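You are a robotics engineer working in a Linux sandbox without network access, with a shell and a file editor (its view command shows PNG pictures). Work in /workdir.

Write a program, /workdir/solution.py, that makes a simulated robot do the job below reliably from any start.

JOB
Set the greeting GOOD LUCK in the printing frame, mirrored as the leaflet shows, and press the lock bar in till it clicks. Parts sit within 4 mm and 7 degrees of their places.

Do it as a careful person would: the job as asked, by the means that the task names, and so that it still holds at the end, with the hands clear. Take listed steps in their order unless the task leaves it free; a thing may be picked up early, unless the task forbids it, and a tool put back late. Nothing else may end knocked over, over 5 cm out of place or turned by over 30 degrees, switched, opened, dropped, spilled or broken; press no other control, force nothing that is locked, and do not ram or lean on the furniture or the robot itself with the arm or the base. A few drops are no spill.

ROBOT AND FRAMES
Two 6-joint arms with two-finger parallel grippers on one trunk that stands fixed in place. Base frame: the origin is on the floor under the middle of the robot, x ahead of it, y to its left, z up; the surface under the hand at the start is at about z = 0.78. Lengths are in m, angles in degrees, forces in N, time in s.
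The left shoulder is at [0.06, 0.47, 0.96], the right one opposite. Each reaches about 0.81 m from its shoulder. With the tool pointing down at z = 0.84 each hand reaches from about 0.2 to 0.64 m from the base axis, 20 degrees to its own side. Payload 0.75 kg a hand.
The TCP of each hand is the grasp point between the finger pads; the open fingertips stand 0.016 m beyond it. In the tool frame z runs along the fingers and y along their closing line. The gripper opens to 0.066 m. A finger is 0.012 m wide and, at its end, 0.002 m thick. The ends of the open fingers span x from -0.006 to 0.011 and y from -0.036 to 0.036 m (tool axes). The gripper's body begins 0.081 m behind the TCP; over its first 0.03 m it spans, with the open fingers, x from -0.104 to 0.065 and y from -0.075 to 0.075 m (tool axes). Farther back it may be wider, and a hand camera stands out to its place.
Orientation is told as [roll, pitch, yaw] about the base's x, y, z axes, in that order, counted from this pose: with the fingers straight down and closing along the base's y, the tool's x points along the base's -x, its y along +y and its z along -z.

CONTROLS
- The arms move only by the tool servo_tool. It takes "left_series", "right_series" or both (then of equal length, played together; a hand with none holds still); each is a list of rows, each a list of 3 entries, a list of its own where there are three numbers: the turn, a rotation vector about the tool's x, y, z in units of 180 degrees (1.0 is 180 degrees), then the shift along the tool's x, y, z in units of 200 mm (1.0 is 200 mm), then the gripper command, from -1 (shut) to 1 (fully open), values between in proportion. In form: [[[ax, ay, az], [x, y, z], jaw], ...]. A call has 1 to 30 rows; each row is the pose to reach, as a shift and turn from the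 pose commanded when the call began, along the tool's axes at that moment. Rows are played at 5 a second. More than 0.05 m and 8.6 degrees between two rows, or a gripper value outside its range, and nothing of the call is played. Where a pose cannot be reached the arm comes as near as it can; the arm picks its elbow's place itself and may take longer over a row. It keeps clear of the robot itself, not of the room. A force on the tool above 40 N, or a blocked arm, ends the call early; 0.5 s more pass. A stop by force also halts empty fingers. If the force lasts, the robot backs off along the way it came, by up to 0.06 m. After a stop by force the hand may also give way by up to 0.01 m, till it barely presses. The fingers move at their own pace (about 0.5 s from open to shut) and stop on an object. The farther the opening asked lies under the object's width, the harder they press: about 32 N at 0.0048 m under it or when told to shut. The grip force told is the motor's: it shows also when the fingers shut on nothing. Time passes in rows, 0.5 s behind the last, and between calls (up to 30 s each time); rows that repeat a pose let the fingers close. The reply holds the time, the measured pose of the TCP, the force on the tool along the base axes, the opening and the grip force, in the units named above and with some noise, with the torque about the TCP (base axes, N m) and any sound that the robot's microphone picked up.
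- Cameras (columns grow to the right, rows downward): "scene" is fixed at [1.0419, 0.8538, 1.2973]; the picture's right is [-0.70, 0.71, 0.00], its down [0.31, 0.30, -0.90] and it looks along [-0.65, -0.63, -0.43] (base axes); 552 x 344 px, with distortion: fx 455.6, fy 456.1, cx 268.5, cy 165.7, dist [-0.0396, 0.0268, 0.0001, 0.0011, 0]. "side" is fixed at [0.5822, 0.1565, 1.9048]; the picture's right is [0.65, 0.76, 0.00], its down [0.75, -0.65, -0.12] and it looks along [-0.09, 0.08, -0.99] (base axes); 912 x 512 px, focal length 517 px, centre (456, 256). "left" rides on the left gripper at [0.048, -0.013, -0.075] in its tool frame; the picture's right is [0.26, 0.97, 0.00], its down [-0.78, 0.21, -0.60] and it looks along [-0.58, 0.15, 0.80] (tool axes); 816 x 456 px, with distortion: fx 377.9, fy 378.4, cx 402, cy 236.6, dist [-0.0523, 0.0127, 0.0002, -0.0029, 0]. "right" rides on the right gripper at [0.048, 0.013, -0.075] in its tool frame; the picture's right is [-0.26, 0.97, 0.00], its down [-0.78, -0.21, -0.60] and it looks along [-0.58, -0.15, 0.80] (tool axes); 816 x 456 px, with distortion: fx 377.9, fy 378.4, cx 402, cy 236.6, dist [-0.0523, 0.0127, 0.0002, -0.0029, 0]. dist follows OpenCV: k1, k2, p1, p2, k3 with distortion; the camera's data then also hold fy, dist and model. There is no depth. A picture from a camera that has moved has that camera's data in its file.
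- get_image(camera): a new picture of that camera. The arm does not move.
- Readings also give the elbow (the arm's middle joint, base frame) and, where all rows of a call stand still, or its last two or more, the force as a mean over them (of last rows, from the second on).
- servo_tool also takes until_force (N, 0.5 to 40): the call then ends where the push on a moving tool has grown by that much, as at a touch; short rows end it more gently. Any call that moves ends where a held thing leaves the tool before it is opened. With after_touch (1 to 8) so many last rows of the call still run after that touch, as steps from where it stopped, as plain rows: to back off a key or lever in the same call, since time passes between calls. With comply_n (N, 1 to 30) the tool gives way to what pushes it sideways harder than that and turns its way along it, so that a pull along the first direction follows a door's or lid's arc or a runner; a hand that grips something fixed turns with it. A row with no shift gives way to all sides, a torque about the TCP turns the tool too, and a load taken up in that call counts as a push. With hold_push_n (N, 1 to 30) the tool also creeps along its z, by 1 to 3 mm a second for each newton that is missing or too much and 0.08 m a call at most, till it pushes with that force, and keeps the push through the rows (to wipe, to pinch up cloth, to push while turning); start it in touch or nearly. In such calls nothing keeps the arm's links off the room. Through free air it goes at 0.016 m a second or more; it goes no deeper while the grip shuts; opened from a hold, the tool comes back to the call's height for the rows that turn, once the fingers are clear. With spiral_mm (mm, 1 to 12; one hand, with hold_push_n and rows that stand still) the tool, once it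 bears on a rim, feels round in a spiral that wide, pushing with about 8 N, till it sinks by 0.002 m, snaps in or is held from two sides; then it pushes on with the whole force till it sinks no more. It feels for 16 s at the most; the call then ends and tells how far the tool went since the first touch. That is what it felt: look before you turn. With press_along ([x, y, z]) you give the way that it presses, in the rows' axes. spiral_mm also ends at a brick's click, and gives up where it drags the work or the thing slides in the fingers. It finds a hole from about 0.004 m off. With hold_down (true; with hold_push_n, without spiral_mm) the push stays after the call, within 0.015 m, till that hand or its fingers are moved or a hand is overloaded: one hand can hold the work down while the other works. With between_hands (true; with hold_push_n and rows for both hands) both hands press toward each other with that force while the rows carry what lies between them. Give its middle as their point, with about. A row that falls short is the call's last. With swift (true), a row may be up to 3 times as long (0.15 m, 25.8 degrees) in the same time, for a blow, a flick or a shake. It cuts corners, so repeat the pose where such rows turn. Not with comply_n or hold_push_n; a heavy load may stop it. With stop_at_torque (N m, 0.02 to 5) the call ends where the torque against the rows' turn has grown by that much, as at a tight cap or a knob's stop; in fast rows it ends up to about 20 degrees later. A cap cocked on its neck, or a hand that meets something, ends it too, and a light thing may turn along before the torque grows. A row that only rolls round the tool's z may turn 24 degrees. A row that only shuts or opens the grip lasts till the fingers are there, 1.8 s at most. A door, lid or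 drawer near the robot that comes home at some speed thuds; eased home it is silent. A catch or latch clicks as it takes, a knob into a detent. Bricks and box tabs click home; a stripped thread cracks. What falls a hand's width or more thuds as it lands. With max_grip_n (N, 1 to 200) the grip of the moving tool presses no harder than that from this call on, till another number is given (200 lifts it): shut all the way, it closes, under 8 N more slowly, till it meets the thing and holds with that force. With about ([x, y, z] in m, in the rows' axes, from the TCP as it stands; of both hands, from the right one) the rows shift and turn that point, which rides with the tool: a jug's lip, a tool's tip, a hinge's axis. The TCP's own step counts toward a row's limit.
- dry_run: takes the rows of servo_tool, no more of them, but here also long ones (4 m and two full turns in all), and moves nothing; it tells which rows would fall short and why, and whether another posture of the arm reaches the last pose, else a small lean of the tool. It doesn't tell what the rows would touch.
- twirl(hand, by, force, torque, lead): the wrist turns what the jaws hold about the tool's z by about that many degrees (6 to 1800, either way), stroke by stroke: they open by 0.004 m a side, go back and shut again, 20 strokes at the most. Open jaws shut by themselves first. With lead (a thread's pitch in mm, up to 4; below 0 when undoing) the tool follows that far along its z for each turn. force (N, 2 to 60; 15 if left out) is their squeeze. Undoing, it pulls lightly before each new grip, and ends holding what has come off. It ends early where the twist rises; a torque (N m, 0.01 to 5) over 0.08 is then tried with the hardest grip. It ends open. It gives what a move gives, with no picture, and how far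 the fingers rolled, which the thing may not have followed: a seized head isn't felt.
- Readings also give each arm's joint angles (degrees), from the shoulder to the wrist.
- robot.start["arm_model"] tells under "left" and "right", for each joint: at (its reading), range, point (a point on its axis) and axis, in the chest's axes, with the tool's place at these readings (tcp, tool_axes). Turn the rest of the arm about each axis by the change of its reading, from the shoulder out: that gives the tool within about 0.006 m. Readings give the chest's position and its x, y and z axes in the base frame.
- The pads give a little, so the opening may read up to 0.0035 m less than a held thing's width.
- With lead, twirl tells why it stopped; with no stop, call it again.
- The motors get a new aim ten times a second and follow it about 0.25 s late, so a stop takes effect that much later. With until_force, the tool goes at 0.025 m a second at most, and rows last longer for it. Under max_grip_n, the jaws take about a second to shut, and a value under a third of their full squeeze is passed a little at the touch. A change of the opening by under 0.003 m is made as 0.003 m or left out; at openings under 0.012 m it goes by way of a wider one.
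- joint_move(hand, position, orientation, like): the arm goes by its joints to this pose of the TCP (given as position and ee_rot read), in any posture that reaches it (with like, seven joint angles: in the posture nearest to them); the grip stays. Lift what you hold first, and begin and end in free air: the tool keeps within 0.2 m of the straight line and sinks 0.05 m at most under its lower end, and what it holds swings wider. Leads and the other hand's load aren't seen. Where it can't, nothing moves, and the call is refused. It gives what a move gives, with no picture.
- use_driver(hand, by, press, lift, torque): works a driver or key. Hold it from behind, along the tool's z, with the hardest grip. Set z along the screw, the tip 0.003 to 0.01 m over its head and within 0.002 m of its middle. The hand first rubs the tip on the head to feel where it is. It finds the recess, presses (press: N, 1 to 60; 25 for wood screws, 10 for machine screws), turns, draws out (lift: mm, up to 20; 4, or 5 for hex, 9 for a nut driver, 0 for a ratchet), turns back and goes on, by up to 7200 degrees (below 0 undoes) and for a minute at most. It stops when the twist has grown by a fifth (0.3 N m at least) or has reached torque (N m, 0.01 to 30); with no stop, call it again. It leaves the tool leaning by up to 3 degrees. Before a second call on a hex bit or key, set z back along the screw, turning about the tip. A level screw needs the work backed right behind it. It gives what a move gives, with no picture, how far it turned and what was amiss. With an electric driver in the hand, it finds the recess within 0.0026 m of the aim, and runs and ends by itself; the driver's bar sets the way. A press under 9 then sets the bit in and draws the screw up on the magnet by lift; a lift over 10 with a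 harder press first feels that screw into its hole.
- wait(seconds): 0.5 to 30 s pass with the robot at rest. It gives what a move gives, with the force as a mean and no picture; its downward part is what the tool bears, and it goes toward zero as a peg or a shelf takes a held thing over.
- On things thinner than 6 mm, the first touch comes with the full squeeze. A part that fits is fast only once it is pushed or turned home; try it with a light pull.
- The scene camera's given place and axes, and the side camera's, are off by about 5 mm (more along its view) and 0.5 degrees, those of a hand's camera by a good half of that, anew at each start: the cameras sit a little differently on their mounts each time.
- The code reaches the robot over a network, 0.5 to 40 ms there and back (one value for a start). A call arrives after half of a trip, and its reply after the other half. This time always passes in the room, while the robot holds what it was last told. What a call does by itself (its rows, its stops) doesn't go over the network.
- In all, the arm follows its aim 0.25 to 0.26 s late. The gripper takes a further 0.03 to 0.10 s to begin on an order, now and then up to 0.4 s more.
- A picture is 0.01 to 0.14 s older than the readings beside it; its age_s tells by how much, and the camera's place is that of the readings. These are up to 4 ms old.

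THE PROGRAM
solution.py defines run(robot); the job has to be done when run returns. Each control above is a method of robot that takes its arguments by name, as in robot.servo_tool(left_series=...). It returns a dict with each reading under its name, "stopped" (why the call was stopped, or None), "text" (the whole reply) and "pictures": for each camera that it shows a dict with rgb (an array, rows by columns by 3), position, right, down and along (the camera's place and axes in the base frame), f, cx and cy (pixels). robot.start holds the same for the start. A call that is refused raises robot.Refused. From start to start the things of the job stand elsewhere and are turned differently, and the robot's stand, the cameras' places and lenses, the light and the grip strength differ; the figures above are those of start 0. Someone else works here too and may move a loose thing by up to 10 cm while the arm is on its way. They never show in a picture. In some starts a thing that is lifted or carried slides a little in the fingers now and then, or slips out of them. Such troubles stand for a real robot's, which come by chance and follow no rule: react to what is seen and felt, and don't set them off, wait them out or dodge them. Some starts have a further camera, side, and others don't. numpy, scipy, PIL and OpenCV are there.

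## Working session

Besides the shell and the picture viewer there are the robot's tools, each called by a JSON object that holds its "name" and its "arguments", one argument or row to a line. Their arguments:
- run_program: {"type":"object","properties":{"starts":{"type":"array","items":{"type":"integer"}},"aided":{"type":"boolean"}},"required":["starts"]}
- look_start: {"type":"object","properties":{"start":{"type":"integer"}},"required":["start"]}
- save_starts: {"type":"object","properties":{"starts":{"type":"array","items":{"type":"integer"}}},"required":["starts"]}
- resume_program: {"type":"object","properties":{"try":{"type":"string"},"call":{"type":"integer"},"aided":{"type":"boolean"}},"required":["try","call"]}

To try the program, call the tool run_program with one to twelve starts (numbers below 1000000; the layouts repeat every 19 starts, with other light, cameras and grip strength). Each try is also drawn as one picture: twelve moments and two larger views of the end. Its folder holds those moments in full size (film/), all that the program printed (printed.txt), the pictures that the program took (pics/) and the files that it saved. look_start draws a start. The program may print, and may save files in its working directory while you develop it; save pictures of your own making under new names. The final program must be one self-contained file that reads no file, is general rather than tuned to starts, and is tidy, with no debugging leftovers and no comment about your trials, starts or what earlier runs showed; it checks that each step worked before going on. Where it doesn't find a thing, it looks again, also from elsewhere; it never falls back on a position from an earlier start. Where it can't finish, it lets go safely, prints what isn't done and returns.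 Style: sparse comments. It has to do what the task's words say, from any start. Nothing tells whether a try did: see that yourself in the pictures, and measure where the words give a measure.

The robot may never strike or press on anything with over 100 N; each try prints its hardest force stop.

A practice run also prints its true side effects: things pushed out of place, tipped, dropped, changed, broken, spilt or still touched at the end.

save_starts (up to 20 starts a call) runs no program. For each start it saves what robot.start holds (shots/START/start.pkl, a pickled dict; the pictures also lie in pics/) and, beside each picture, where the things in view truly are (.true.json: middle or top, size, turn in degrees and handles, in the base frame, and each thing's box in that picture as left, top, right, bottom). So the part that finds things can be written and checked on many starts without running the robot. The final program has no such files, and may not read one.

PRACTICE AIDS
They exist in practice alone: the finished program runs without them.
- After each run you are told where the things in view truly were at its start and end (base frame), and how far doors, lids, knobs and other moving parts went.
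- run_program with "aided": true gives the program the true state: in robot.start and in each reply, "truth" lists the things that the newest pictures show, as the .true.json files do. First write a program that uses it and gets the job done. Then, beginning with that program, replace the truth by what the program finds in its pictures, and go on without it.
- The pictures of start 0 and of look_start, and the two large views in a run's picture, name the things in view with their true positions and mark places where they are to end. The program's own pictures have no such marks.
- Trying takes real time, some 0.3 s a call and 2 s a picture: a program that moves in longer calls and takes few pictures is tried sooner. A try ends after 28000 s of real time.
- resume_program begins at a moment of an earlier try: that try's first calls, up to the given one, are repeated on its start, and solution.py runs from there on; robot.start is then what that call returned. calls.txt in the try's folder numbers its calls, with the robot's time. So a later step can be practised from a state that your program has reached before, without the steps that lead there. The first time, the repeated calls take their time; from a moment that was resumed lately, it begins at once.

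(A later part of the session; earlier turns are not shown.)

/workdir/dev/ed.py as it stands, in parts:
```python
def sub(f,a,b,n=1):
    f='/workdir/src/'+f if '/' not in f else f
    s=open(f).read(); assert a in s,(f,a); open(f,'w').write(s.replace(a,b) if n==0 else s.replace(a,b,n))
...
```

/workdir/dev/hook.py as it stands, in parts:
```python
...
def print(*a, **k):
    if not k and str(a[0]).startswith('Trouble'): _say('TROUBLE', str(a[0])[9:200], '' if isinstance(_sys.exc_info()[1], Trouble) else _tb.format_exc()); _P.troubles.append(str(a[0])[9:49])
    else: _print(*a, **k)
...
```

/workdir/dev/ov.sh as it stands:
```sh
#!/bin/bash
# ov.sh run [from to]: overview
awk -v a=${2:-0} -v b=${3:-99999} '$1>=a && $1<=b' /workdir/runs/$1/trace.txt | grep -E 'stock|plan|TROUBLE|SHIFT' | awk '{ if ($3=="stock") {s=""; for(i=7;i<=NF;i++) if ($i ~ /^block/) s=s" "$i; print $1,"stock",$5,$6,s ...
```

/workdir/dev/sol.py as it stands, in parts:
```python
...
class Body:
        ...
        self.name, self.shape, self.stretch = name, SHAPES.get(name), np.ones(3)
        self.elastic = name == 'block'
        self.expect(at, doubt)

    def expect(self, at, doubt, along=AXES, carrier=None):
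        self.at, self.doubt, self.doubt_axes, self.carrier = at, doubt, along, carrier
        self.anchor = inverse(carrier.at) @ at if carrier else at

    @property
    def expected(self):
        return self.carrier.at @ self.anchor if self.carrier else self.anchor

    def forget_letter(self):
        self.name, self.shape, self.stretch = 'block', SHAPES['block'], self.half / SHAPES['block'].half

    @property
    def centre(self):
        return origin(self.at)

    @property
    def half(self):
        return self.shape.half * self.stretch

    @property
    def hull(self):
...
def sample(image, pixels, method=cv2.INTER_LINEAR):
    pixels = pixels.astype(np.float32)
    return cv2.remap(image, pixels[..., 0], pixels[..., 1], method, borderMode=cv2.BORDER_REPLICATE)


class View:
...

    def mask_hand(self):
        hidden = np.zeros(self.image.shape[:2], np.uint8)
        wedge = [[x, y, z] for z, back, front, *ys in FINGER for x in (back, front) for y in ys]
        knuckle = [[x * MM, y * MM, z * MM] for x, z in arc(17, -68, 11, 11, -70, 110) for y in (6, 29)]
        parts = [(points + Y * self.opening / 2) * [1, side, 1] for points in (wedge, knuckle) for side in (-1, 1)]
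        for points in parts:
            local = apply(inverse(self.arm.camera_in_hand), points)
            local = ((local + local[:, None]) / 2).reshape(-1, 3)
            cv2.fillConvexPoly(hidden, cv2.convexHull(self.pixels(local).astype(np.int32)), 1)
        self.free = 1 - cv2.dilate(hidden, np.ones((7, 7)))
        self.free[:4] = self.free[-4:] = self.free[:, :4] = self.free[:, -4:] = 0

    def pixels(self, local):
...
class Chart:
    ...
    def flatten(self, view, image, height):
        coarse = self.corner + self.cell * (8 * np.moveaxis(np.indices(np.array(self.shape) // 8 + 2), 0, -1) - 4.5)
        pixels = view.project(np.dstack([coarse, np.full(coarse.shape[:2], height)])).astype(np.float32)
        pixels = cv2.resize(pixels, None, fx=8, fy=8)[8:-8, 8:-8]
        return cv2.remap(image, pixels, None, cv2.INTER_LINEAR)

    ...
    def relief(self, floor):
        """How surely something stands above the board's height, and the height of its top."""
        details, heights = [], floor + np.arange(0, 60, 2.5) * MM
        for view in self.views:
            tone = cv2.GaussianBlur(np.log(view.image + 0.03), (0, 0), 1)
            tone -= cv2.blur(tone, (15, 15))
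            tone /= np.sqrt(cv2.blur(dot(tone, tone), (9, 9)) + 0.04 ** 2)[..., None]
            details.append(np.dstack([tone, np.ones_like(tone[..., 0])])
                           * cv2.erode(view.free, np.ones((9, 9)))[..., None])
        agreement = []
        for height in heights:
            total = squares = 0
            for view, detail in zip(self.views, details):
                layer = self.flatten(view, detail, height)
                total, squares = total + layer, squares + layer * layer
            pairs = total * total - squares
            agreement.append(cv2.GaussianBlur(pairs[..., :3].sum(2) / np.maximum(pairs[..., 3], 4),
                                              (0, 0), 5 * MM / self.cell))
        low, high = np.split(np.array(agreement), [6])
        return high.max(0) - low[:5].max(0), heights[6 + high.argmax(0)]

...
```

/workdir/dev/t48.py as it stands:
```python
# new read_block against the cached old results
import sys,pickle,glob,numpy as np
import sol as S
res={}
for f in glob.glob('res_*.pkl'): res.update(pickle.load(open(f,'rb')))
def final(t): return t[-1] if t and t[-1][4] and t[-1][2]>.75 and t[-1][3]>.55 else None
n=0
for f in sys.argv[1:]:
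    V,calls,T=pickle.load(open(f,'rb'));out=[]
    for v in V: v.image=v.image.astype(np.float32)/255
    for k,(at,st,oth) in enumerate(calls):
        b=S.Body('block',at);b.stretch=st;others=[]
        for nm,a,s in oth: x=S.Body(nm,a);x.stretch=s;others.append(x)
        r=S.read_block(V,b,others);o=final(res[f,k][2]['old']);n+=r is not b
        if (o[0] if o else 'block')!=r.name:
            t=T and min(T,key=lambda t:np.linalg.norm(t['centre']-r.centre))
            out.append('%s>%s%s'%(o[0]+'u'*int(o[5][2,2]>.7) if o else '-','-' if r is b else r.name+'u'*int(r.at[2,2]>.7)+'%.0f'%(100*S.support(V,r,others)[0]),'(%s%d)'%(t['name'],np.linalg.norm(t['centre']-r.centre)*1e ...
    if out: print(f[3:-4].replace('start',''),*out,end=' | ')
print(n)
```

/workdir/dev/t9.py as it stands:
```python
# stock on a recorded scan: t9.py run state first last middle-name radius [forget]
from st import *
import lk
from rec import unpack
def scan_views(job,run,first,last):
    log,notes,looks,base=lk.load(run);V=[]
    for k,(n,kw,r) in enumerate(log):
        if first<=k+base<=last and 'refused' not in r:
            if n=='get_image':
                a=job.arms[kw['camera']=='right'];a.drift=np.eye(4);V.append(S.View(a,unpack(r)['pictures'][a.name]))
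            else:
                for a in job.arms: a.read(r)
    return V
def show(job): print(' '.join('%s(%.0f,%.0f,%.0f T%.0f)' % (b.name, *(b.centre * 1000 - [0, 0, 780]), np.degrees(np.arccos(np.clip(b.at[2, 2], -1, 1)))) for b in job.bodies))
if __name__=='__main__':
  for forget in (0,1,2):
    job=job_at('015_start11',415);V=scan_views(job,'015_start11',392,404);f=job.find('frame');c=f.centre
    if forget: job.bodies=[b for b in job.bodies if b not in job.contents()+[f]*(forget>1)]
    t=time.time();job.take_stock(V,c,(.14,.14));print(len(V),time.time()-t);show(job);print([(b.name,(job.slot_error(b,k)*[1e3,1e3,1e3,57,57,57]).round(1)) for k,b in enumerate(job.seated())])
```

{"name": "run_program", "arguments": {
  "starts": [131,132,134,135,136,137,138,139,140,141,142,143]
}}

```text
start 131: the program ran to its end; ended at 1364 s after 448 calls; force stops 0; side effects: none; picture: runs/024_start131/film.png
truly, at the start (base frame, m): printing frame middle [0.43, -0.059, 0.797], turned -89.0 degrees; letter g block middle [0.304, -0.208, 0.801], turned -78.0 degrees; letter o block middle [0.481, -0.148, 0.801], turned -155.0 degrees; letter o block middle [0.518, 0.189, 0.791], turned 89.0 degrees; letter d block middle [0.427, 0.054, 0.801], turned 1.0 degrees; letter l block middle [0.473, 0.142, 0.801], turned -173.0 degrees; letter u block middle [0.367, 0.029, 0.801], turned 51.0 degrees; letter c block middle [0.49, 0.098, 0.801], turned -104.0 degrees; letter k block middle [0.512, 0.048, 0.798], turned 140.0 degrees; spacer bar middle [0.322, 0.0, 0.797], turned -87.0 degrees; lock bar middle [0.401, -0.186, 0.798], turned 37.0 degrees; letter q block middle [0.332, 0.091, 0.801], turned -97.0 degrees; letter t block middle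 [0.396, 0.093, 0.801], turned -82.0 degrees; letter p block middle [0.468, -0.272, 0.801], turned -87.0 degrees; project board middle [0.395, -0.06, 0.784], turned -89.0 degrees; card offcut middle [0.616, 0.087, 0.783], its own corners [[0.628, 0.131, 0.783], [0.572, 0.075, 0.783], [0.604, 0.043, 0.783], [0.66, 0.1, 0.783]], 100% lying open
truly, at the end (base frame, m): printing frame middle [0.438, -0.06, 0.797], turned -88.0 degrees; letter g block middle [0.47, -0.093, 0.806], turned -88.0 degrees; letter o block middle [0.469, -0.07, 0.806], turned 92.0 degrees; letter o block middle [0.468, -0.046, 0.806], turned 92.0 degrees; letter d block middle [0.467, -0.024, 0.806], turned -88.0 degrees; letter l block middle [0.428, -0.096, 0.806], turned -88.0 degrees; letter u block middle [0.427, -0.074, 0.806], turned -88.0 degrees; letter c block middle [0.427, -0.051, 0.806], turned -88.0 degrees; letter k block middle [0.426, -0.027, 0.806], turned -88.0 degrees; spacer bar middle [0.448, -0.059, 0.802], turned -88.0 degrees; lock bar middle [0.405, -0.061, 0.805], turned 92.0 degrees; leaflet middle [0.416, 0.462, 0.913], turned -87.0 degrees; letter p block middle [0.468, -0.272, 0.801], turned -87.0 degrees; letter q block middle [0.332, 0.091, 0.801], turned -97.0 degrees
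GOOD LUCK is set and the lock has clicked.
cpu 208 calls 449 pics 110 0 []

start 132: the program ran to its end; ended at 1125 s after 380 calls; force stops 0; side effects: none; picture: runs/024_start132/film.png
truly, at the start (base frame, m): printing frame middle [0.396, 0.089, 0.797], turned 173.0 degrees; letter g block middle [0.269, -0.097, 0.801], turned -49.0 degrees; letter o block middle [0.452, -0.012, 0.801], turned 16.0 degrees; letter o block middle [0.401, 0.266, 0.801], turned 58.0 degrees; letter d block middle [0.374, 0.192, 0.801], turned -4.0 degrees; letter l block middle [0.485, 0.279, 0.793], turned -79.0 degrees; letter u block middle [0.415, 0.313, 0.801], turned -86.0 degrees; letter c block middle [0.326, 0.344, 0.801], turned -5.0 degrees; letter k block middle [0.254, -0.044, 0.801], turned -59.0 degrees; spacer bar middle [0.268, 0.17, 0.797], turned 79.0 degrees; lock bar middle [0.339, -0.164, 0.796], turned 81.0 degrees; letter p block middle [0.415, -0.113, 0.801], turned -88.0 degrees; letter q block middle [0.287, 0.253, 0.801], turned -98.0 degrees; letter t block middle [0.351, 0.253, 0.801], turned -83.0 degrees; project board middle [0.347, 0.1, 0.784], turned -90.0 degrees; paper towel middle [0.62, -0.104, 0.784], its own corners [[0.525, -0.026, 0.785], [0.512, -0.163, 0.784], [0.716, -0.182, 0.785], [0.729, -0.045, 0.787]], 100% lying open
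truly, at the end (base frame, m): printing frame middle [0.396, 0.087, 0.797], turned 173.0 degrees; letter g block middle [0.359, 0.061, 0.806], turned 173.0 degrees; letter o block middle [0.405, 0.056, 0.806], turned -7.0 degrees; letter o block middle [0.382, 0.059, 0.806], turned 173.0 degrees; letter d block middle [0.427, 0.053, 0.806], turned 173.0 degrees; letter l block middle [0.362, 0.103, 0.806], turned 173.0 degrees; letter u block middle [0.383, 0.1, 0.806], turned 173.0 degrees; letter c block middle [0.406, 0.098, 0.806], turned 173.0 degrees; letter k block middle [0.43, 0.095, 0.806], turned 173.0 degrees; spacer bar middle [0.395, 0.078, 0.802], turned 173.0 degrees; lock bar middle [0.4, 0.121, 0.805], turned -6.0 degrees; letter q block middle [0.287, 0.253, 0.801], turned -98.0 degrees; leaflet middle [0.377, 0.599, 0.913], turned -93.0 degrees; letter t block middle [0.351, 0.253, 0.801], turned -83.0 degrees
truly, parts that move: spray button slides from 0 (shut) to 6 (open) mm: -0 at the start, -0 to -0 on the way, -0 at the end
GOOD LUCK is set and the lock has clicked.
cpu 183 calls 381 pics 94 1 ['the L is not where it was']

start 134: the simulator could not run this start; take another

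start 135: the program ran to its end; ended at 1384 s after 464 calls; force stops 0; side effects: none; picture: runs/024_start135/film.png
truly, at the start (base frame, m): printing frame middle [0.475, -0.008, 0.797], turned 113.0 degrees; letter g block middle [0.583, -0.124, 0.793], turned 103.0 degrees; letter o block middle [0.538, 0.112, 0.801], turned 107.0 degrees; letter o block middle [0.412, 0.147, 0.801], turned -107.0 degrees; letter d block middle [0.463, -0.132, 0.801], turned 86.0 degrees; letter l block middle [0.496, 0.122, 0.801], turned -101.0 degrees; letter u block middle [0.47, 0.251, 0.801], turned 120.0 degrees; letter c block middle [0.563, 0.253, 0.797], turned 134.0 degrees; letter k block middle [0.373, -0.014, 0.801], turned -71.0 degrees; spacer bar middle [0.369, 0.099, 0.797], turned -88.0 degrees; lock bar middle [0.433, -0.177, 0.798], turned 168.0 degrees; letter q block middle [0.382, 0.19, 0.801], turned -98.0 degrees; letter t block middle [0.446, 0.19, 0.801], turned -83.0 degrees; project board middle [0.441, 0.037, 0.784], turned -90.0 degrees; letter p block middle [0.508, -0.177, 0.801], turned -88.0 degrees; card offcut middle [0.666, 0.187, 0.783], its own corners [[0.678, 0.231, 0.783], [0.622, 0.175, 0.783], [0.654, 0.143, 0.783], [0.71, 0.2, 0.783]], 100% lying open
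truly, at the end (base frame, m): printing frame middle [0.448, -0.044, 0.797], turned 90.0 degrees; letter g block middle [0.418, -0.01, 0.806], turned 90.0 degrees; letter o block middle [0.418, -0.056, 0.806], turned 90.0 degrees; letter o block middle [0.418, -0.033, 0.806], turned -90.0 degrees; letter d block middle [0.418, -0.078, 0.806], turned 90.0 degrees; letter l block middle [0.459, -0.008, 0.806], turned 90.0 degrees; letter u block middle [0.459, -0.03, 0.806], turned 90.0 degrees; letter c block middle [0.459, -0.053, 0.806], turned 90.0 degrees; letter k block middle [0.459, -0.076, 0.806], turned 90.0 degrees; spacer bar middle [0.438, -0.044, 0.802], turned -90.0 degrees; lock bar middle [0.482, -0.044, 0.805], turned 90.0 degrees; leaflet middle [0.454, 0.553, 0.913], turned -84.0 degrees; letter q block middle [0.382, 0.19, 0.801], turned -98.0 degrees; letter t block middle [0.446, 0.19, 0.801], turned -83.0 degrees
GOOD LUCK is set and the lock has clicked.
cpu 196 calls 465 pics 112 0 []

start 136: the simulator could not run this start; take another

start 137: the program ran to its end; ended at 882 s after 310 calls; force stops 0; side effects: none; picture: runs/024_start137/film.png
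truly, at the start (base frame, m): printing frame middle [0.46, 0.135, 0.797], turned -18.0 degrees; letter g block middle [0.33, -0.156, 0.801], turned 40.0 degrees; letter o block middle [0.35, -0.002, 0.801], turned 65.0 degrees; letter o block middle [0.39, 0.29, 0.801], turned 28.0 degrees; letter d block middle [0.262, -0.148, 0.801], turned -32.0 degrees; letter l block middle [0.26, 0.264, 0.801], turned 92.0 degrees; letter u block middle [0.436, 0.03, 0.801], turned -37.0 degrees; letter c block middle [0.258, 0.142, 0.801], turned 25.0 degrees; letter k block middle [0.366, -0.078, 0.801], turned -115.0 degrees; spacer bar middle [0.3, 0.196, 0.797], turned -25.0 degrees; lock bar middle [0.304, 0.091, 0.798], turned 96.0 degrees; letter p block middle [0.41, -0.125, 0.801], turned -92.0 degrees; project board middle [0.356, 0.092, 0.784], turned -94.0 degrees; letter q block middle [0.307, 0.249, 0.801], turned -102.0 degrees; letter t block middle [0.37, 0.244, 0.801], turned -87.0 degrees; paper towel middle [0.62, -0.104, 0.784], its own corners [[0.525, -0.026, 0.785], [0.512, -0.163, 0.784], [0.716, -0.182, 0.785], [0.729, -0.045, 0.787]], 100% lying open
truly, at the end (base frame, m): printing frame middle [0.436, 0.149, 0.797], turned -18.0 degrees; letter g block middle [0.478, 0.167, 0.806], turned -18.0 degrees; letter o block middle [0.434, 0.181, 0.806], turned -18.0 degrees; letter o block middle [0.456, 0.174, 0.806], turned 162.0 degrees; letter d block middle [0.413, 0.188, 0.806], turned -18.0 degrees; letter l block middle [0.466, 0.127, 0.806], turned -18.0 degrees; letter u block middle [0.446, 0.133, 0.806], turned -18.0 degrees; letter c block middle [0.424, 0.141, 0.806], turned -18.0 degrees; letter k block middle [0.402, 0.148,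 0.806], turned -18.0 degrees; spacer bar middle [0.439, 0.157, 0.802], turned -18.0 degrees; lock bar middle [0.426, 0.117, 0.806], turned 162.0 degrees; letter q block middle [0.307, 0.249, 0.801], turned -102.0 degrees; leaflet middle [0.381, 0.598, 0.913], turned -88.0 degrees; letter t block middle [0.371, 0.245, 0.801], turned -87.0 degrees
truly, parts that move: spray button slides from 0 (shut) to 6 (open) mm: -0 at the start, -0 to -0 on the way, -0 at the end
GOOD LUCK is set and the lock has clicked.
cpu 148 calls 311 pics 76 0 []

start 138: the simulator could not run this start; take another

start 139: the program ran to its end; ended at 940 s after 332 calls; force stops 0; side effects: none; picture: runs/024_start139/film.png
truly, at the start (base frame, m): printing frame middle [0.413, 0.021, 0.797], turned 5.0 degrees; letter g block middle [0.474, -0.222, 0.791], turned 148.0 degrees; letter o block middle [0.305, -0.037, 0.801], turned 75.0 degrees; letter o block middle [0.408, 0.272, 0.801], turned 115.0 degrees; letter d block middle [0.468, 0.124, 0.801], turned 24.0 degrees; letter l block middle [0.298, 0.26, 0.801], turned 71.0 degrees; letter u block middle [0.421, 0.151, 0.801], turned 103.0 degrees; letter c block middle [0.359, 0.292, 0.801], turned -22.0 degrees; letter k block middle [0.472, -0.102, 0.801], turned 148.0 degrees; spacer bar middle [0.33, 0.138, 0.797], turned -68.0 degrees; lock bar middle [0.319, -0.195, 0.797], turned 139.0 degrees; letter q block middle [0.337, 0.212, 0.801], turned -98.0 degrees; letter t block middle [0.401, 0.212, 0.801], turned -83.0 degrees; project board middle [0.396, 0.059, 0.784], turned -90.0 degrees; letter p block middle [0.463, -0.155, 0.801], turned -88.0 degrees; card offcut middle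 [0.616, 0.187, 0.783], its own corners [[0.628, 0.231, 0.783], [0.572, 0.175, 0.783], [0.604, 0.143, 0.783], [0.66, 0.2, 0.783]], 100% lying open
truly, at the end (base frame, m): printing frame middle [0.414, 0.023, 0.797], turned 5.0 degrees; letter g block middle [0.446, 0.056, 0.806], turned 5.0 degrees; letter o block middle [0.4, 0.052, 0.806], turned -175.0 degrees; letter o block middle [0.423, 0.054, 0.806], turned 5.0 degrees; letter d block middle [0.378, 0.05, 0.806], turned 5.0 degrees; letter l block middle [0.451, 0.014, 0.806], turned 5.0 degrees; letter u block middle [0.429, 0.013, 0.806], turned 5.0 degrees; letter c block middle [0.407, 0.011, 0.806], turned 5.0 degrees; letter k block middle [0.383, 0.009, 0.806], turned 5.0 degrees; spacer bar middle [0.413, 0.032, 0.802], turned -175.0 degrees; lock bar middle [0.417, -0.011, 0.805], turned -175.0 degrees; leaflet middle [0.414, 0.54, 0.913], turned -91.0 degrees; letter q block middle [0.337, 0.212, 0.801], turned -98.0 degrees; letter t block middle [0.401, 0.212, 0.801], turned -83.0 degrees
GOOD LUCK is set and the lock has clicked.
cpu 151 calls 333 pics 82 0 []

start 140: the simulator could not run this start; take another

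start 141: the simulator could not run this start; take another

start 142: the program ran to its end; ended at 1022 s after 348 calls; force stops 0; side effects: none; picture: runs/024_start142/film.png
truly, at the start (base frame, m): printing frame middle [0.408, 0.05, 0.797], turned -76.0 degrees; letter g block middle [0.38, -0.158, 0.801], turned 174.0 degrees; letter o block middle [0.36, 0.159, 0.801], turned 144.0 degrees; letter o block middle [0.375, 0.336, 0.801], turned 153.0 degrees; letter d block middle [0.379, -0.051, 0.801], turned -168.0 degrees; letter l block middle [0.422, 0.196, 0.801], turned -47.0 degrees; letter u block middle [0.486, 0.194, 0.792], turned 162.0 degrees; letter c block middle [0.257, 0.303, 0.801], turned -75.0 degrees; letter k block middle [0.355, -0.108, 0.801], turned -38.0 degrees; spacer bar middle [0.279, 0.16, 0.797], turned 12.0 degrees; lock bar middle [0.286, 0.026, 0.8], turned -91.0 degrees; letter q block middle [0.292, 0.241, 0.801], turned -96.0 degrees; letter t block middle [0.356, 0.243, 0.801], turned -81.0 degrees; letter p block middle [0.431, -0.121, 0.801], turned -86.0 degrees; project board middle [0.356, 0.09, 0.784], turned -88.0 degrees; card offcut middle [0.566, 0.237, 0.783], its own corners [[0.578, 0.281, 0.783], [0.522, 0.225, 0.783], [0.554, 0.193, 0.783], [0.61, 0.25, 0.783]], 100% lying open
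truly, at the end (base frame, m): printing frame middle [0.41, 0.049, 0.797], turned -75.0 degrees; letter g block middle [0.447, 0.024, 0.806], turned -75.0 degrees; letter o block middle [0.442, 0.046, 0.806], turned -75.0 degrees; letter o block middle [0.436, 0.069, 0.806], turned -75.0 degrees; letter d block middle [0.43, 0.091, 0.806], turned -75.0 degrees; letter l block middle [0.408, 0.012, 0.806], turned -75.0 degrees; letter u block middle [0.402, 0.033, 0.806], turned -75.0 degrees; letter c block middle [0.396, 0.055, 0.806], turned -75.0 degrees; letter k block middle [0.39, 0.078, 0.806], turned -75.0 degrees; spacer bar middle [0.419, 0.051, 0.802], turned -75.0 degrees; lock bar middle [0.377, 0.041, 0.805], turned -76.0 degrees; letter q block middle [0.292, 0.241, 0.801], turned -96.0 degrees; leaflet middle [0.352, 0.626, 0.913], turned -84.0 degrees; letter t block middle [0.356, 0.243, 0.801], turned -81.0 degrees
truly, parts that move: spray button slides from 0 (shut) to 6 (open) mm: -0 at the start, -0 to -0 on the way, -0 at the end
GOOD LUCK is set and the lock has clicked.
cpu 181 calls 349 pics 88 1 ['the left arm was stopped: stopped in row']

start 143: the simulator could not run this start; take another
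```

```bash
cd /workdir/runs; ls -ld --time-style=full-iso 024_*; for s in 134 136 138 140 141 143; do echo == $s; ls 024_start$s 2>/dev/null | head; tail -3 024_start$s/printed.txt 2>/dev/null; tail -3 024_start$s/calls.txt 2>/dev/null; done; ls -ld --time-style=full-iso 020_* 021_* 023_*; df -h /workdir /tmp; free -m; du -sh /workdir/runs
```

```text
drwxr-xr-x 4 agent agent 4096 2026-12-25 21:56:30.819766195 +0000 024_start131
drwxr-xr-x 4 agent agent 4096 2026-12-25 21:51:23.547755605 +0000 024_start132
drwxr-xr-x 4 agent agent 4096 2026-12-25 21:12:12.563674580 +0000 024_start134
drwxr-xr-x 4 agent agent 4096 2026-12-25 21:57:14.355767695 +0000 024_start135
drwxr-xr-x 4 agent agent 4096 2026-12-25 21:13:16.131676771 +0000 024_start136
drwxr-xr-x 4 agent agent 4096 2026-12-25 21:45:57.435744366 +0000 024_start137
drwxr-xr-x 4 agent agent 4096 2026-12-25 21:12:13.747674621 +0000 024_start138
drwxr-xr-x 4 agent agent 4096 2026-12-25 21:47:05.071746697 +0000 024_start139
drwxr-xr-x 4 agent agent 4096 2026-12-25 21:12:14.327674641 +0000 024_start140
drwxr-xr-x 4 agent agent 4096 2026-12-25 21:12:37.183675428 +0000 024_start141
drwxr-xr-x 4 agent agent 4096 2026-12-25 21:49:04.883750826 +0000 024_start142
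drwxr-xr-x 4 agent agent 4096 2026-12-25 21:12:14.075674632 +0000 024_start143
== 134
pics
printed.txt
solution.py
trace.txt
== 136
pics
printed.txt
solution.py
trace.txt
== 138
pics
printed.txt
solution.py
trace.txt
== 140
pics
printed.txt
solution.py
trace.txt
== 141
pics
printed.txt
solution.py
trace.txt
== 143
pics
printed.txt
solution.py
trace.txt
drwxr-xr-x 4 agent agent 4096 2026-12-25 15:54:33.179017710 +0000 020_start100
drwxr-xr-x 4 agent agent 4096 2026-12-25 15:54:30.815017629 +0000 020_start101
drwxr-xr-x 4 agent agent 4096 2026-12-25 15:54:05.135016744 +0000 020_start102
drwxr-xr-x 4 agent agent 4096 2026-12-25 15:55:01.279018679 +0000 020_start103
drwxr-xr-x 4 agent agent 4096 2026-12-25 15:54:02.787016663 +0000 020_start105
drwxr-xr-x 4 agent agent 4096 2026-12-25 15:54:29.443017582 +0000 020_start106
drwxr-xr-x 4 agent agent 4096 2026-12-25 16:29:16.439089509 +0000 020_start107
drwxr-xr-x 4 agent agent 4096 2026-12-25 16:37:33.939106655 +0000 020_start108
drwxr-xr-x 4 agent agent 4096 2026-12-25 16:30:42.035092459 +0000 020_start66
drwxr-xr-x 4 agent agent 4096 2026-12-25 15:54:04.111016709 +0000 020_start75
drwxr-xr-x 4 agent agent 4096 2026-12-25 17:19:25.755193223 +0000 021_start100
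drwxr-xr-x 4 agent agent 4096 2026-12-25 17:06:32.163166561 +0000 021_start101
drwxr-xr-x 4 agent agent 4096 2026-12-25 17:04:51.471163091 +0000 021_start102
drwxr-xr-x 4 agent agent 4096 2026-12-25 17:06:02.459165538 +0000 021_start103
drwxr-xr-x 4 agent agent 4096 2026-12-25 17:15:17.207184657 +0000 021_start105
drwxr-xr-x 4 agent agent 4096 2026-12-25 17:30:23.751215900 +0000 021_start106
drwxr-xr-x 4 agent agent 4096 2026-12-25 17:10:24.163174557 +0000 021_start109
drwxr-xr-x 4 agent agent 4096 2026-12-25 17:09:21.763172407 +0000 021_start110
drwxr-xr-x 4 agent agent 4096 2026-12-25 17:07:43.059169005 +0000 021_start111
drwxr-xr-x 4 agent agent 4096 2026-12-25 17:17:20.987188923 +0000 021_start75
drwxr-xr-x 4 agent agent 4096 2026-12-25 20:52:49.799634506 +0000 023_start122
drwxr-xr-x 4 agent agent 4096 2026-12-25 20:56:10.947641438 +0000 023_start123
drwxr-xr-x 4 agent agent 4096 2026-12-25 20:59:48.507648936 +0000 023_start124
drwxr-xr-x 4 agent agent 4096 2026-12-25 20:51:12.939631168 +0000 023_start125
drwxr-xr-x 4 agent agent 4096 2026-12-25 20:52:57.551634773 +0000 023_start126
drwxr-xr-x 4 agent agent 4096 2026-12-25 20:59:28.015648230 +0000 023_start127
drwxr-xr-x 4 agent agent 4096 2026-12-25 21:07:09.987664152 +0000 023_start128
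drwxr-xr-x 4 agent agent 4096 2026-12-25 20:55:06.811639228 +0000 023_start129
drwxr-xr-x 4 agent agent 4096 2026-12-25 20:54:22.195637690 +0000 023_start130
drwxr-xr-x 4 agent agent 4096 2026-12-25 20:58:56.883647157 +0000 023_start133
Filesystem      Size  Used Avail Use% Mounted on
/dev/vda        252G   11G   71G  14% /
/dev/vda        252G   11G   71G  14% /
               total        used        free      shared  buff/cache   available
Mem:            3984         360        3548          13         309        3624
Swap:              0           0           0
8.1G	/workdir/runs
```

```bash
cd /workdir/dev; cat hook.py; ./ov.sh 024_start142 | grep -n -i -B3 -A3 trouble | cut -c1-220
```

```text
# ---- dev hook
import pickle as _pk, traceback as _tb, time as _time, os as _os, sys as _sys
np.set_printoptions(precision=1, suppress=True, linewidth=200)
class _Proxy:
    def __init__(s, robot):
        s._r = robot; s.Refused = robot.Refused; s.start = robot.start; s.log = [('start', {}, s._pack(robot.start))]; s.t = robot.start.get('time_s', 0); s.base = 0; s.troubles = []
    def _pack(s, r):
        r = dict(r)
        if r.get('pictures'):
            r['pictures'] = {k: dict(p, rgb=cv2.imencode('.png', p['rgb'])[1]) for k, p in r['pictures'].items() if k in ('left', 'right')}
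        return r
    def __getattr__(s, name):
        f = getattr(s._r, name)
        def call(**kw):
            try: r = f(**kw)
            except s._r.Refused as e:
                s.log.append((name, kw, {'refused': str(e)})); _say('REFUSED', name, e); raise
            s.t = r.get('time_s', s.t)
            for line in r.get('text', '').split('\n'):
                if any(w in line.lower() for w in ('sound', 'heard', 'click', 'thud', 'stopped', 'short')): _say('TEXT', line[:300])
            s.log.append((name, kw, s._pack(r))); return r
        return call
_P = None; _notes = []; _looks = []; _out = open('trace.txt', 'w')
def _n(): return _P.base + len(_P.log) - 1
def _say(*a): print('%4d %5.0f' % (_n(), _P.t), *a, file=_out, flush=True)
def _mm(step): return np.r_[step[:3] * 1000, np.degrees(step[3:])]
def _wrap(cls, name):
    def deco(f):
        old = getattr(cls, name)
        setattr(cls, name, lambda self, *a, **k: f(old, self, *a, **k))
    return deco
def _world(job): return [(b.name, b.at.copy(), b.stretch.copy()) for b in job.bodies]
def _state(job):
    return dict(n=_n(), arms=[{k: v for k, v in a.__dict__.items() if k not in ('robot', 'reply', 'load')} for a in job.arms], bodies=_world(job),
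                active=job.active and job.active.name, other={k: v for k, v in job.__dict__.items() if k not in ('robot', 'arms', 'bodies', 'active') and not k.startswith('_')})
def _restore(job, st):
    for a, d in zip(job.arms, st['arms']): a.__dict__.update(d)
    job.bodies = []
    for name, at, stretch in st['bodies']:
        b = Body(name, at, FIXED if name == 'board' else SEEN); b.stretch = stretch; b.elastic = False; job.bodies.append(b)
    job.active = next((a for a in job.arms if a.name == st['active']), None); job.__dict__.update(st['other'])
@_wrap(Arm, 'follow')
def _(old, self, path, *a, **k):
    q0, c0, w0 = self.q, self.command, self.way
    old(self, path, *a, **k)
    _notes.append(dict(n=_n(), hand=self.name, q0=q0, path=np.array(path), q=self.q, cmd=self.command, cmd0=c0, way0=w0, way=self.way, a=a, k=k))
@_wrap(Arm, 'line')
def _(old, self, *goals, **k):
    d = length(origin(goals[-1]) - origin(self.hand())); old(self, *goals, **k); e = _mm(step_between(goals[-1], self.hand())); f = np.array(self.reply[self.name + '_force'])
    fr = _JOB and _JOB.find('frame'); tag = ''
    if fr and length(fr.centre - origin(self.hand())) < .08: e = (e.reshape(2, 3) @ axes(fr.at)).ravel(); f = f @ axes(fr.at); tag = 'uv'
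    _say('   line %.0f' % (d * 1000), tag, e, 'F', f.round())
_JOB = None
@_wrap(Workshop, '__init__')
def _(old, self, robot):
    global _JOB
    _JOB = self; old(self, robot)
@_wrap(Arm, 'grip')
def _(old, self, o, **k):
    old(self, o, **k); _say('   grip %.1f -> %.1f F %.0f' % (o * 1000, self.opening * 1000, self.reply[self.name + '_finger_force']))
@_wrap(Workshop, 'photo')
def _(old, self, arm):
    self._view = old(self, arm); return self._view
@_wrap(Workshop, 'look')
def _(old, self, arm, sought=None):
    f0 = self.find('frame') and self.find('frame').at; before = sought and sought.at; held = arm.held; w0 = _world(self); t = _time.process_time(); d0 = arm.drift
    try: return old(self, arm, sought)
    finally:
        v = self._view; fr = self.find('frame')
        _looks.append(dict(n=_n(), hand=arm.name, q=v.q, opening=v.opening, at=v.at, cih=arm.camera_in_hand, before=w0, after=_world(self), model=arm.camera(v.q), drift0=d0, held0=held,
                           load=arm.load and (arm.load.name, arm.load.at.copy(), arm.load.stretch), sought=sought and sought in self.bodies and self.bodies.index(sought)))
        s = ['  look %.1fs drift' % (_time.process_time() - t), _mm(step_between(arm.camera(v.q), v.at))]
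        if fr and sought is not fr and length(_mm(step_between(f0, fr.at))) > 1: s += ['| fr', (_mm(step_between(f0, fr.at)).reshape(2, 3) @ axes(fr.at)).ravel()[[0, 1, 5]]]
        if sought: s += ['|', sought.name, _mm(step_between(before, sought.at)), 's%.2f/%d' % support([v], sought, self.bodies + [arm.load] * bool(arm.load))]
        if arm.load: s += ['| held', _mm(step_between(held, arm.held)), 's%.2f/%d' % support([v], arm.load, self.bodies)]
        b = arm.load or sought
        if b and fr and b is not fr and length(b.centre - fr.centre) < .08:
            k = min((k for k in range(len(SLOTS)) if SLOTS[k][0] == b.name), key=lambda k: length(origin(inverse(fr.at) @ b.at) - SLOTS[k][1]), default=None)
            if k is not None: s += ['| slot', min((_mm(step_between(p, inverse(fr.at) @ b.at)) for p in slot_poses(k)), key=lambda e: abs(e[5]))]
        _say(*s)
@_wrap(Workshop, 'take_stock')
def _(old, self, views, *a):
    t = _time.process_time(); old(self, views, *a)
    _say('stock %.0fs' % (_time.process_time() - t), len(views), '@%.0f,%.0f,%.0f' % (*a[0][:2] * 1000, a[1][0] * 500), ' '.join('%s(%.0f,%.0f,%.0f T%.0f)' % (b.name, *(b.centre * 1000 - [0, 0, 780]), np.degrees(np.arccos(np.clip(b.at[2, 2], -1, 1)))) for b in self.bodies))
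@_wrap(Job, 'plan')
def _(old, self, body, *a, **k):
    t = _time.process_time(); r = old(self, body, *a, **k)
    if r: _say('plan %.1fs' % (_time.process_time() - t), body.name, r[0].name, 'axis', np.abs(r[1][:3, 1]).argmax(), 'lean %.0f -> %.0f' % tuple(np.degrees(np.arccos(-(p @ r[1])[2, 2] * .9999)) for p in (body.at, r[3])), body.centre * 1000, '->', origin(r[3]) * 1000, 'SLOT' if r[4] else 'stage')
    return r
@_wrap(Job, 'step')
def _(old, self):
    _pk.dump(_state(self), open('state_%d.pkl' % _n(), 'wb')); _say('STEP'); return old(self)
@_wrap(Job, 'recover')
def _(old, self):
    _say('RECOVER', np.array(self.unchecked) * 1000); return old(self)
_print = print
def print(*a, **k):
    if not k and str(a[0]).startswith('Trouble'): _say('TROUBLE', str(a[0])[9:200], '' if isinstance(_sys.exc_info()[1], Trouble) else _tb.format_exc()); _P.troubles.append(str(a[0])[9:49])
    else: _print(*a, **k)
@_wrap(Job, 'shift_frame')
def _(old, self, k):
    _say('SHIFT', self.find('frame').centre * 1000); old(self, k); _say('SHIFTED', self.find('frame').centre * 1000, self.frame_goal is not None)
@_wrap(Arm, 'push')
def _(old, self, q, f):
    old(self, q, f); _say('   push %.0f' % length(f), _mm(step_between(self.forward(q), self.forward(self.q))), self.reply[self.name + '_force'])
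@_wrap(Workshop, 'survey')
def _(old, self, k):
    if not _RESUME: return old(self, k)
    _restore(self, _RESUME)
_RESUME = None
if globals().get('RESUME'): _RESUME = _pk.load(open('/workdir/runs/%s/state_%d.pkl' % RESUME, 'rb'))
_run = run
def run(robot):
    global _P
    _P = p = _Proxy(robot); t = _time.process_time()
    if _RESUME:
        p.base = _RESUME['n']; p.start = dict(_pk.load(open('/workdir/shots/0/start.pkl', 'rb')))
    try: _run(p)
    except Exception: print(_tb.format_exc()[-900:]); _say(_tb.format_exc())
    finally:
        print('cpu %.0f calls %d pics %d' % (_time.process_time() - t, len(p.log), sum(c[0] == 'get_image' for c in p.log)), len(p.troubles), list(dict.fromkeys(p.troubles))[:4])
        _pk.dump((p.log, _notes, _looks, p.base), open('log.pkl', 'wb'))
13-262 C left a1 1 -> 1 [255 305 799] -> [398 58 804] SLOT
14-279 K left a1 23 -> 23 [358 -106 799] -> [392 81 804] SLOT
15-297 lock left a0 1 -> 1 [287 27 794] -> [379 44 799] SLOT
16:305 TROUBLE the left arm was stopped: stopped in row 6 (left hand): the held thing left the tool; the commanded pose is now the me
17-320 stock 5 @286,28,120 
18-320 lock left a0 1 -> 1 [293 27 794] -> [379 44 799] SLOT
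```

```bash
cd /workdir/runs; for s in 134 136 138 140 141 143; do echo == $s; ls -la --time-style=full-iso 024_start$s 024_start$s/pics | cut -c20-140 | tail -12; cat 024_start$s/printed.txt; cat 024_start$s/trace.txt | cut -c1-150 | tail -3; done; for s in 100 101 102 103 105 106 75; do echo $s $(ls 020_start$s/pics | wc -l) $(ls 020_start$s/pics | tail -1); done; dmesg 2>/dev/null | tail
```

```text
== 134
agent    278 1970-01-01 00:00:00.000000000 +0000 067_left.json
agent 532747 1970-01-01 00:00:00.000000000 +0000 067_left.png
agent    279 1970-01-01 00:00:00.000000000 +0000 070_left.json
agent 484537 1970-01-01 00:00:00.000000000 +0000 070_left.png
agent    279 1970-01-01 00:00:00.000000000 +0000 072_left.json
agent 492479 1970-01-01 00:00:00.000000000 +0000 072_left.png
agent    273 1970-01-01 00:00:00.000000000 +0000 074_left.json
agent 480357 1970-01-01 00:00:00.000000000 +0000 074_left.png
agent    278 1970-01-01 00:00:00.000000000 +0000 078_left.json
agent 497136 1970-01-01 00:00:00.000000000 +0000 078_left.png
agent    279 1970-01-01 00:00:00.000000000 +0000 080_left.json
agent 482658 1970-01-01 00:00:00.000000000 +0000 080_left.png
== 136
agent    280 1970-01-01 00:00:00.000000000 +0000 066_left.json
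agent 512664 1970-01-01 00:00:00.000000000 +0000 066_left.png
agent    279 1970-01-01 00:00:00.000000000 +0000 069_left.json
agent 503576 1970-01-01 00:00:00.000000000 +0000 069_left.png
agent    281 1970-01-01 00:00:00.000000000 +0000 071_left.json
agent 491861 1970-01-01 00:00:00.000000000 +0000 071_left.png
agent    280 1970-01-01 00:00:00.000000000 +0000 073_left.json
agent 499471 1970-01-01 00:00:00.000000000 +0000 073_left.png
agent    275 1970-01-01 00:00:00.000000000 +0000 076_left.json
agent 470816 1970-01-01 00:00:00.000000000 +0000 076_left.png
agent    280 1970-01-01 00:00:00.000000000 +0000 078_left.json
agent 503408 1970-01-01 00:00:00.000000000 +0000 078_left.png
== 138
agent    280 1970-01-01 00:00:00.000000000 +0000 067_left.json
agent 582755 1970-01-01 00:00:00.000000000 +0000 067_left.png
agent    280 1970-01-01 00:00:00.000000000 +0000 069_left.json
agent 578764 1970-01-01 00:00:00.000000000 +0000 069_left.png
agent    277 1970-01-01 00:00:00.000000000 +0000 072_left.json
agent 558296 1970-01-01 00:00:00.000000000 +0000 072_left.png
agent    282 1970-01-01 00:00:00.000000000 +0000 074_left.json
agent 558820 1970-01-01 00:00:00.000000000 +0000 074_left.png
agent    277 1970-01-01 00:00:00.000000000 +0000 078_left.json
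agent 555840 1970-01-01 00:00:00.000000000 +0000 078_left.png
agent    277 1970-01-01 00:00:00.000000000 +0000 080_left.json
agent 578979 1970-01-01 00:00:00.000000000 +0000 080_left.png
== 140
agent    281 1970-01-01 00:00:00.000000000 +0000 067_left.json
agent 530736 1970-01-01 00:00:00.000000000 +0000 067_left.png
agent    278 1970-01-01 00:00:00.000000000 +0000 069_left.json
agent 529676 1970-01-01 00:00:00.000000000 +0000 069_left.png
agent    280 1970-01-01 00:00:00.000000000 +0000 071_left.json
agent 525827 1970-01-01 00:00:00.000000000 +0000 071_left.png
agent    277 1970-01-01 00:00:00.000000000 +0000 074_left.json
agent 506128 1970-01-01 00:00:00.000000000 +0000 074_left.png
agent    276 1970-01-01 00:00:00.000000000 +0000 076_left.json
agent 516226 1970-01-01 00:00:00.000000000 +0000 076_left.png
agent    274 1970-01-01 00:00:00.000000000 +0000 078_left.json
agent 536851 1970-01-01 00:00:00.000000000 +0000 078_left.png
== 141
agent    276 1970-01-01 00:00:00.000000000 +0000 068_left.json
agent 483299 1970-01-01 00:00:00.000000000 +0000 068_left.png
agent    280 1970-01-01 00:00:00.000000000 +0000 070_left.json
agent 466234 1970-01-01 00:00:00.000000000 +0000 070_left.png
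agent    281 1970-01-01 00:00:00.000000000 +0000 073_left.json
agent 456136 1970-01-01 00:00:00.000000000 +0000 073_left.png
agent    281 1970-01-01 00:00:00.000000000 +0000 075_left.json
agent 428500 1970-01-01 00:00:00.000000000 +0000 075_left.png
agent    276 1970-01-01 00:00:00.000000000 +0000 079_left.json
agent 442971 1970-01-01 00:00:00.000000000 +0000 079_left.png
agent    279 1970-01-01 00:00:00.000000000 +0000 081_left.json
agent 444146 1970-01-01 00:00:00.000000000 +0000 081_left.png
== 143
agent    279 1970-01-01 00:00:00.000000000 +0000 067_left.json
agent 577770 1970-01-01 00:00:00.000000000 +0000 067_left.png
agent    280 1970-01-01 00:00:00.000000000 +0000 069_left.json
agent 587246 1970-01-01 00:00:00.000000000 +0000 069_left.png
agent    279 1970-01-01 00:00:00.000000000 +0000 072_left.json
agent 577647 1970-01-01 00:00:00.000000000 +0000 072_left.png
agent    280 1970-01-01 00:00:00.000000000 +0000 074_left.json
agent 556674 1970-01-01 00:00:00.000000000 +0000 074_left.png
agent    277 1970-01-01 00:00:00.000000000 +0000 078_left.json
agent 572777 1970-01-01 00:00:00.000000000 +0000 078_left.png
agent    276 1970-01-01 00:00:00.000000000 +0000 080_left.json
agent 586456 1970-01-01 00:00:00.000000000 +0000 080_left.png
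100 60 079_left.png
101 60 079_left.png
102 60 078_left.png
103 60 080_left.png
105 60 079_left.png
106 60 078_left.png
75 60 079_left.png
```

```bash
cd /workdir; grep -n '\.image\|sample(' src/*.py dev/hook.py; grep -n '\.image' dev/lk.py dev/t9.py dev/scans.py dev/t48.py
```

```text
src/4_vision.py:5:def sample(image, pixels, method=cv2.INTER_LINEAR):
src/4_vision.py:15:        self.image = picture['rgb'].astype(np.float32) / 255
src/4_vision.py:21:        tone = cv2.blur(np.sqrt(self.image + 0.01), (3, 1))
src/4_vision.py:27:        hidden = np.zeros(self.image.shape[:2], np.uint8)
src/4_vision.py:102:        colours = sum(sample(self.image, line + k * along, cv2.INTER_CUBIC) for k in (-1.2, 0, 1.2)).clip(0) / 3
src/4_vision.py:179:        grey = np.sqrt(view.image.mean(2))
src/4_vision.py:310:    view.image = np.median([other.image for other in views], 0)
src/5_find.py:22:        layers = np.array([self.flatten(view, np.dstack([view.image, view.free]).astype(np.float32), height)
src/5_find.py:32:            tone = cv2.GaussianBlur(np.log(view.image + 0.03), (0, 0), 1)
src/5_find.py:87:        tone = cv2.GaussianBlur(np.sqrt(view.image + 0.01), (0, 0), 1)
src/5_find.py:163:        colours.append(sample(view.image, pixels[None])[0][view.shows(pixels)])
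src/5_find.py:195:            colours = sample(view.image, pixels.reshape(56, 56, 2))
src/5_find.py:224:            colours = sample(view.image, pixels[None])[0][view.shows(pixels) & ~view.hidden(points, others)]
src/5_find.py:279:        white = np.log(cv2.blur(view.image, (3, 3)) + 0.03) @ np.float32([-1.5, 0, 2])
src/5_find.py:280:        score += (np.clip(sample(white, inside) - sample(white, outside), -0.2, 0.2)
dev/lk.py:20:    im=cv2.resize((v.image**.7*255).astype(np.uint8),None,fx=s,fy=s,interpolation=cv2.INTER_CUBIC)
dev/t48.py:10:    for v in V: v.image=v.image.astype(np.float32)/255
```

```bash
cd /workdir/dev; export OMP_NUM_THREADS=1; cp sol.py sol_024.py; python3 - <<'E'
from ed import *
sub('4_vision.py',"self.image = picture['rgb'].astype(np.float32) / 255","self.rgb = np.ascontiguousarray(picture['rgb'], np.uint8)")
sub('4_vision.py',"""    def mask_hand(self):
        hidden = np.zeros(self.image.shape[:2], np.uint8)""","""    @property
    def image(self):
        return np.float32(self.rgb) / 255

    def colours(self, pixels, method=cv2.INTER_LINEAR):
        return np.float32(sample(self.rgb, pixels, method)) / 255

    def mask_hand(self):
        hidden = np.zeros(self.rgb.shape[:2], np.uint8)""")
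sub('4_vision.py',"sum(sample(self.image, line + k * along, cv2.INTER_CUBIC) for k in (-1.2, 0, 1.2)).clip(0) / 3","sum(self.colours(line + k * along, cv2.INTER_CUBIC) for k in (-1.2, 0, 1.2)) / 3")
sub('4_vision.py',"view.image = np.median([other.image for other in views], 0)","view.rgb = np.uint8(np.median([other.rgb for other in views], 0))")
sub('5_find.py',"""        layers = np.array([self.flatten(view, np.dstack([view.image, view.free]).astype(np.float32), height)
                           for view in self.views])
        seen = layers[..., 3:] > 0.99
        ranked = np.sort(np.where(seen, layers[..., :3], 1), axis=0)
        return np.log(np.take_along_axis(ranked, np.maximum(seen.sum(0) - 1, 0)[None] // 2, 0)[0] + 0.03)
""","""        layers = np.array([self.flatten(view, np.dstack([view.rgb, 255 * view.free]), height) for view in self.views])
        seen = layers[..., 3:] > 252
        ranked = np.sort(np.where(seen, layers[..., :3], 255), axis=0)
        middle = np.take_along_axis(ranked, np.maximum(seen.sum(0) - 1, 0)[None] // 2, 0)[0]
        return np.log(np.float32(middle) / 255 + 0.03)
""")
sub('5_find.py',"""            details.append(np.dstack([tone, np.ones_like(tone[..., 0])])
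                           * cv2.erode(view.free, np.ones((9, 9)))[..., None])""","""            details.append(np.int16(1000 * np.dstack([tone, np.ones_like(tone[..., 0])]))
                           * cv2.erode(view.free, np.ones((9, 9)))[..., None])""")
sub('5_find.py',"layer = self.flatten(view, detail, height)","layer = self.flatten(view, detail, height) * np.float32(0.001)")
sub('5_find.py',"sample(view.image, pixels[None])","view.colours(pixels[None])",0)
sub('5_find.py',"sample(view.image, pixels.reshape(56, 56, 2))","view.colours(pixels.reshape(56, 56, 2))")
E
sed -i 's/for v in V: v.image=v.image.astype(np.float32)\/255/for v in V: v.rgb=v.__dict__.pop("image")/' t48.py; cd ..; ./build.sh; cd dev; python3 t51.py 024_start131; python3 -c "import numpy,cv2;print(numpy.__version__,cv2.__version__)"
```

```text
2281 solution.py
base 84.78515625 log 140.7890625
23 servo_tool cpu 5.3 wall 5.0 rss 160 peak 232
63 wait cpu 11.3 wall 10.4 rss 184 peak 244
63 wait cpu 17.3 wall 14.7 rss 282 peak 293
63 wait cpu 11.0 wall 11.0 rss 294 peak 311
63 wait cpu 10.6 wall 10.6 rss 301 peak 311
63 end cpu 15.7 wall 15.7 rss 170 peak 311
total 74.546829048 310.52734375 170.44140625
board(392.8,-63.5,4.3) frame(428.2,-62.6,13.5) spacer(319.8,-3.5,17.4) lock(396.1,-185.9,17.4) O(479.7,-151.7,19.3) Q(329.4,88.4,20.0) T(393.5,89.7,20.1) U(365.1,26.0,20.0) L(470.3,138.6,19.8) D(424.5,50.5,19.9) P(466.8,-275.0,19.5) C(487.3,95.0,19.3) K(509.4,44.7,16.1) G(301.9,-212.7,19.9) block(514.7,185.5,11.2)
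2.3.5 4.12.0
```

```bash
cd /workdir/dev; export OMP_NUM_THREADS=1; cat >> t51.py <<'E'
import re
old=re.findall(r'(\w+)\((-?\d+),(-?\d+),(-?\d+) T',next(l for l in open(f'/workdir/runs/{run}/trace.txt') if ' stock ' in l))
old=[(n,np.array(p,float)) for n,*p in old];new=[(b.name,b.centre*1000-[0,0,780]) for b in job.bodies]
f=lambda A,B:[(n,p.round().tolist()) for n,p in A if not any(m==n and np.abs(p-q).max()<1.6 for m,q in B)]
print('DIFF',run,'old only',f(old,new),'new only',f(new,old),'peak %.0f'%(resource.getrusage(0).ru_maxrss/1024))
E
printf '%s\n' 024_start{132,135,137,139,142} 023_start{122,123,124,125,126,127,128,129} | xargs -P2 -I{} sh -c 'python3 t51.py {} 2>&1 | tail -1'
```

```text
DIFF 024_start135 old only [] new only [] peak 311
DIFF 024_start132 old only [] new only [] peak 310
DIFF 024_start137 old only [] new only [] peak 302
DIFF 024_start139 old only [] new only [] peak 305
DIFF 023_start122 old only [] new only [] peak 308
DIFF 024_start142 old only [] new only [] peak 310
DIFF 023_start123 old only [] new only [] peak 303
DIFF 023_start124 old only [] new only [] peak 309
DIFF 023_start125 old only [] new only [] peak 307
DIFF 023_start126 old only [] new only [] peak 313
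DIFF 023_start128 old only [] new only [] peak 307
DIFF 023_start127 old only [] new only [] peak 308
DIFF 023_start129 old only [('block', [615.0, 331.0, 17.0])] new only [('block', [610.0, 330.0, 16.0])] peak 311
```

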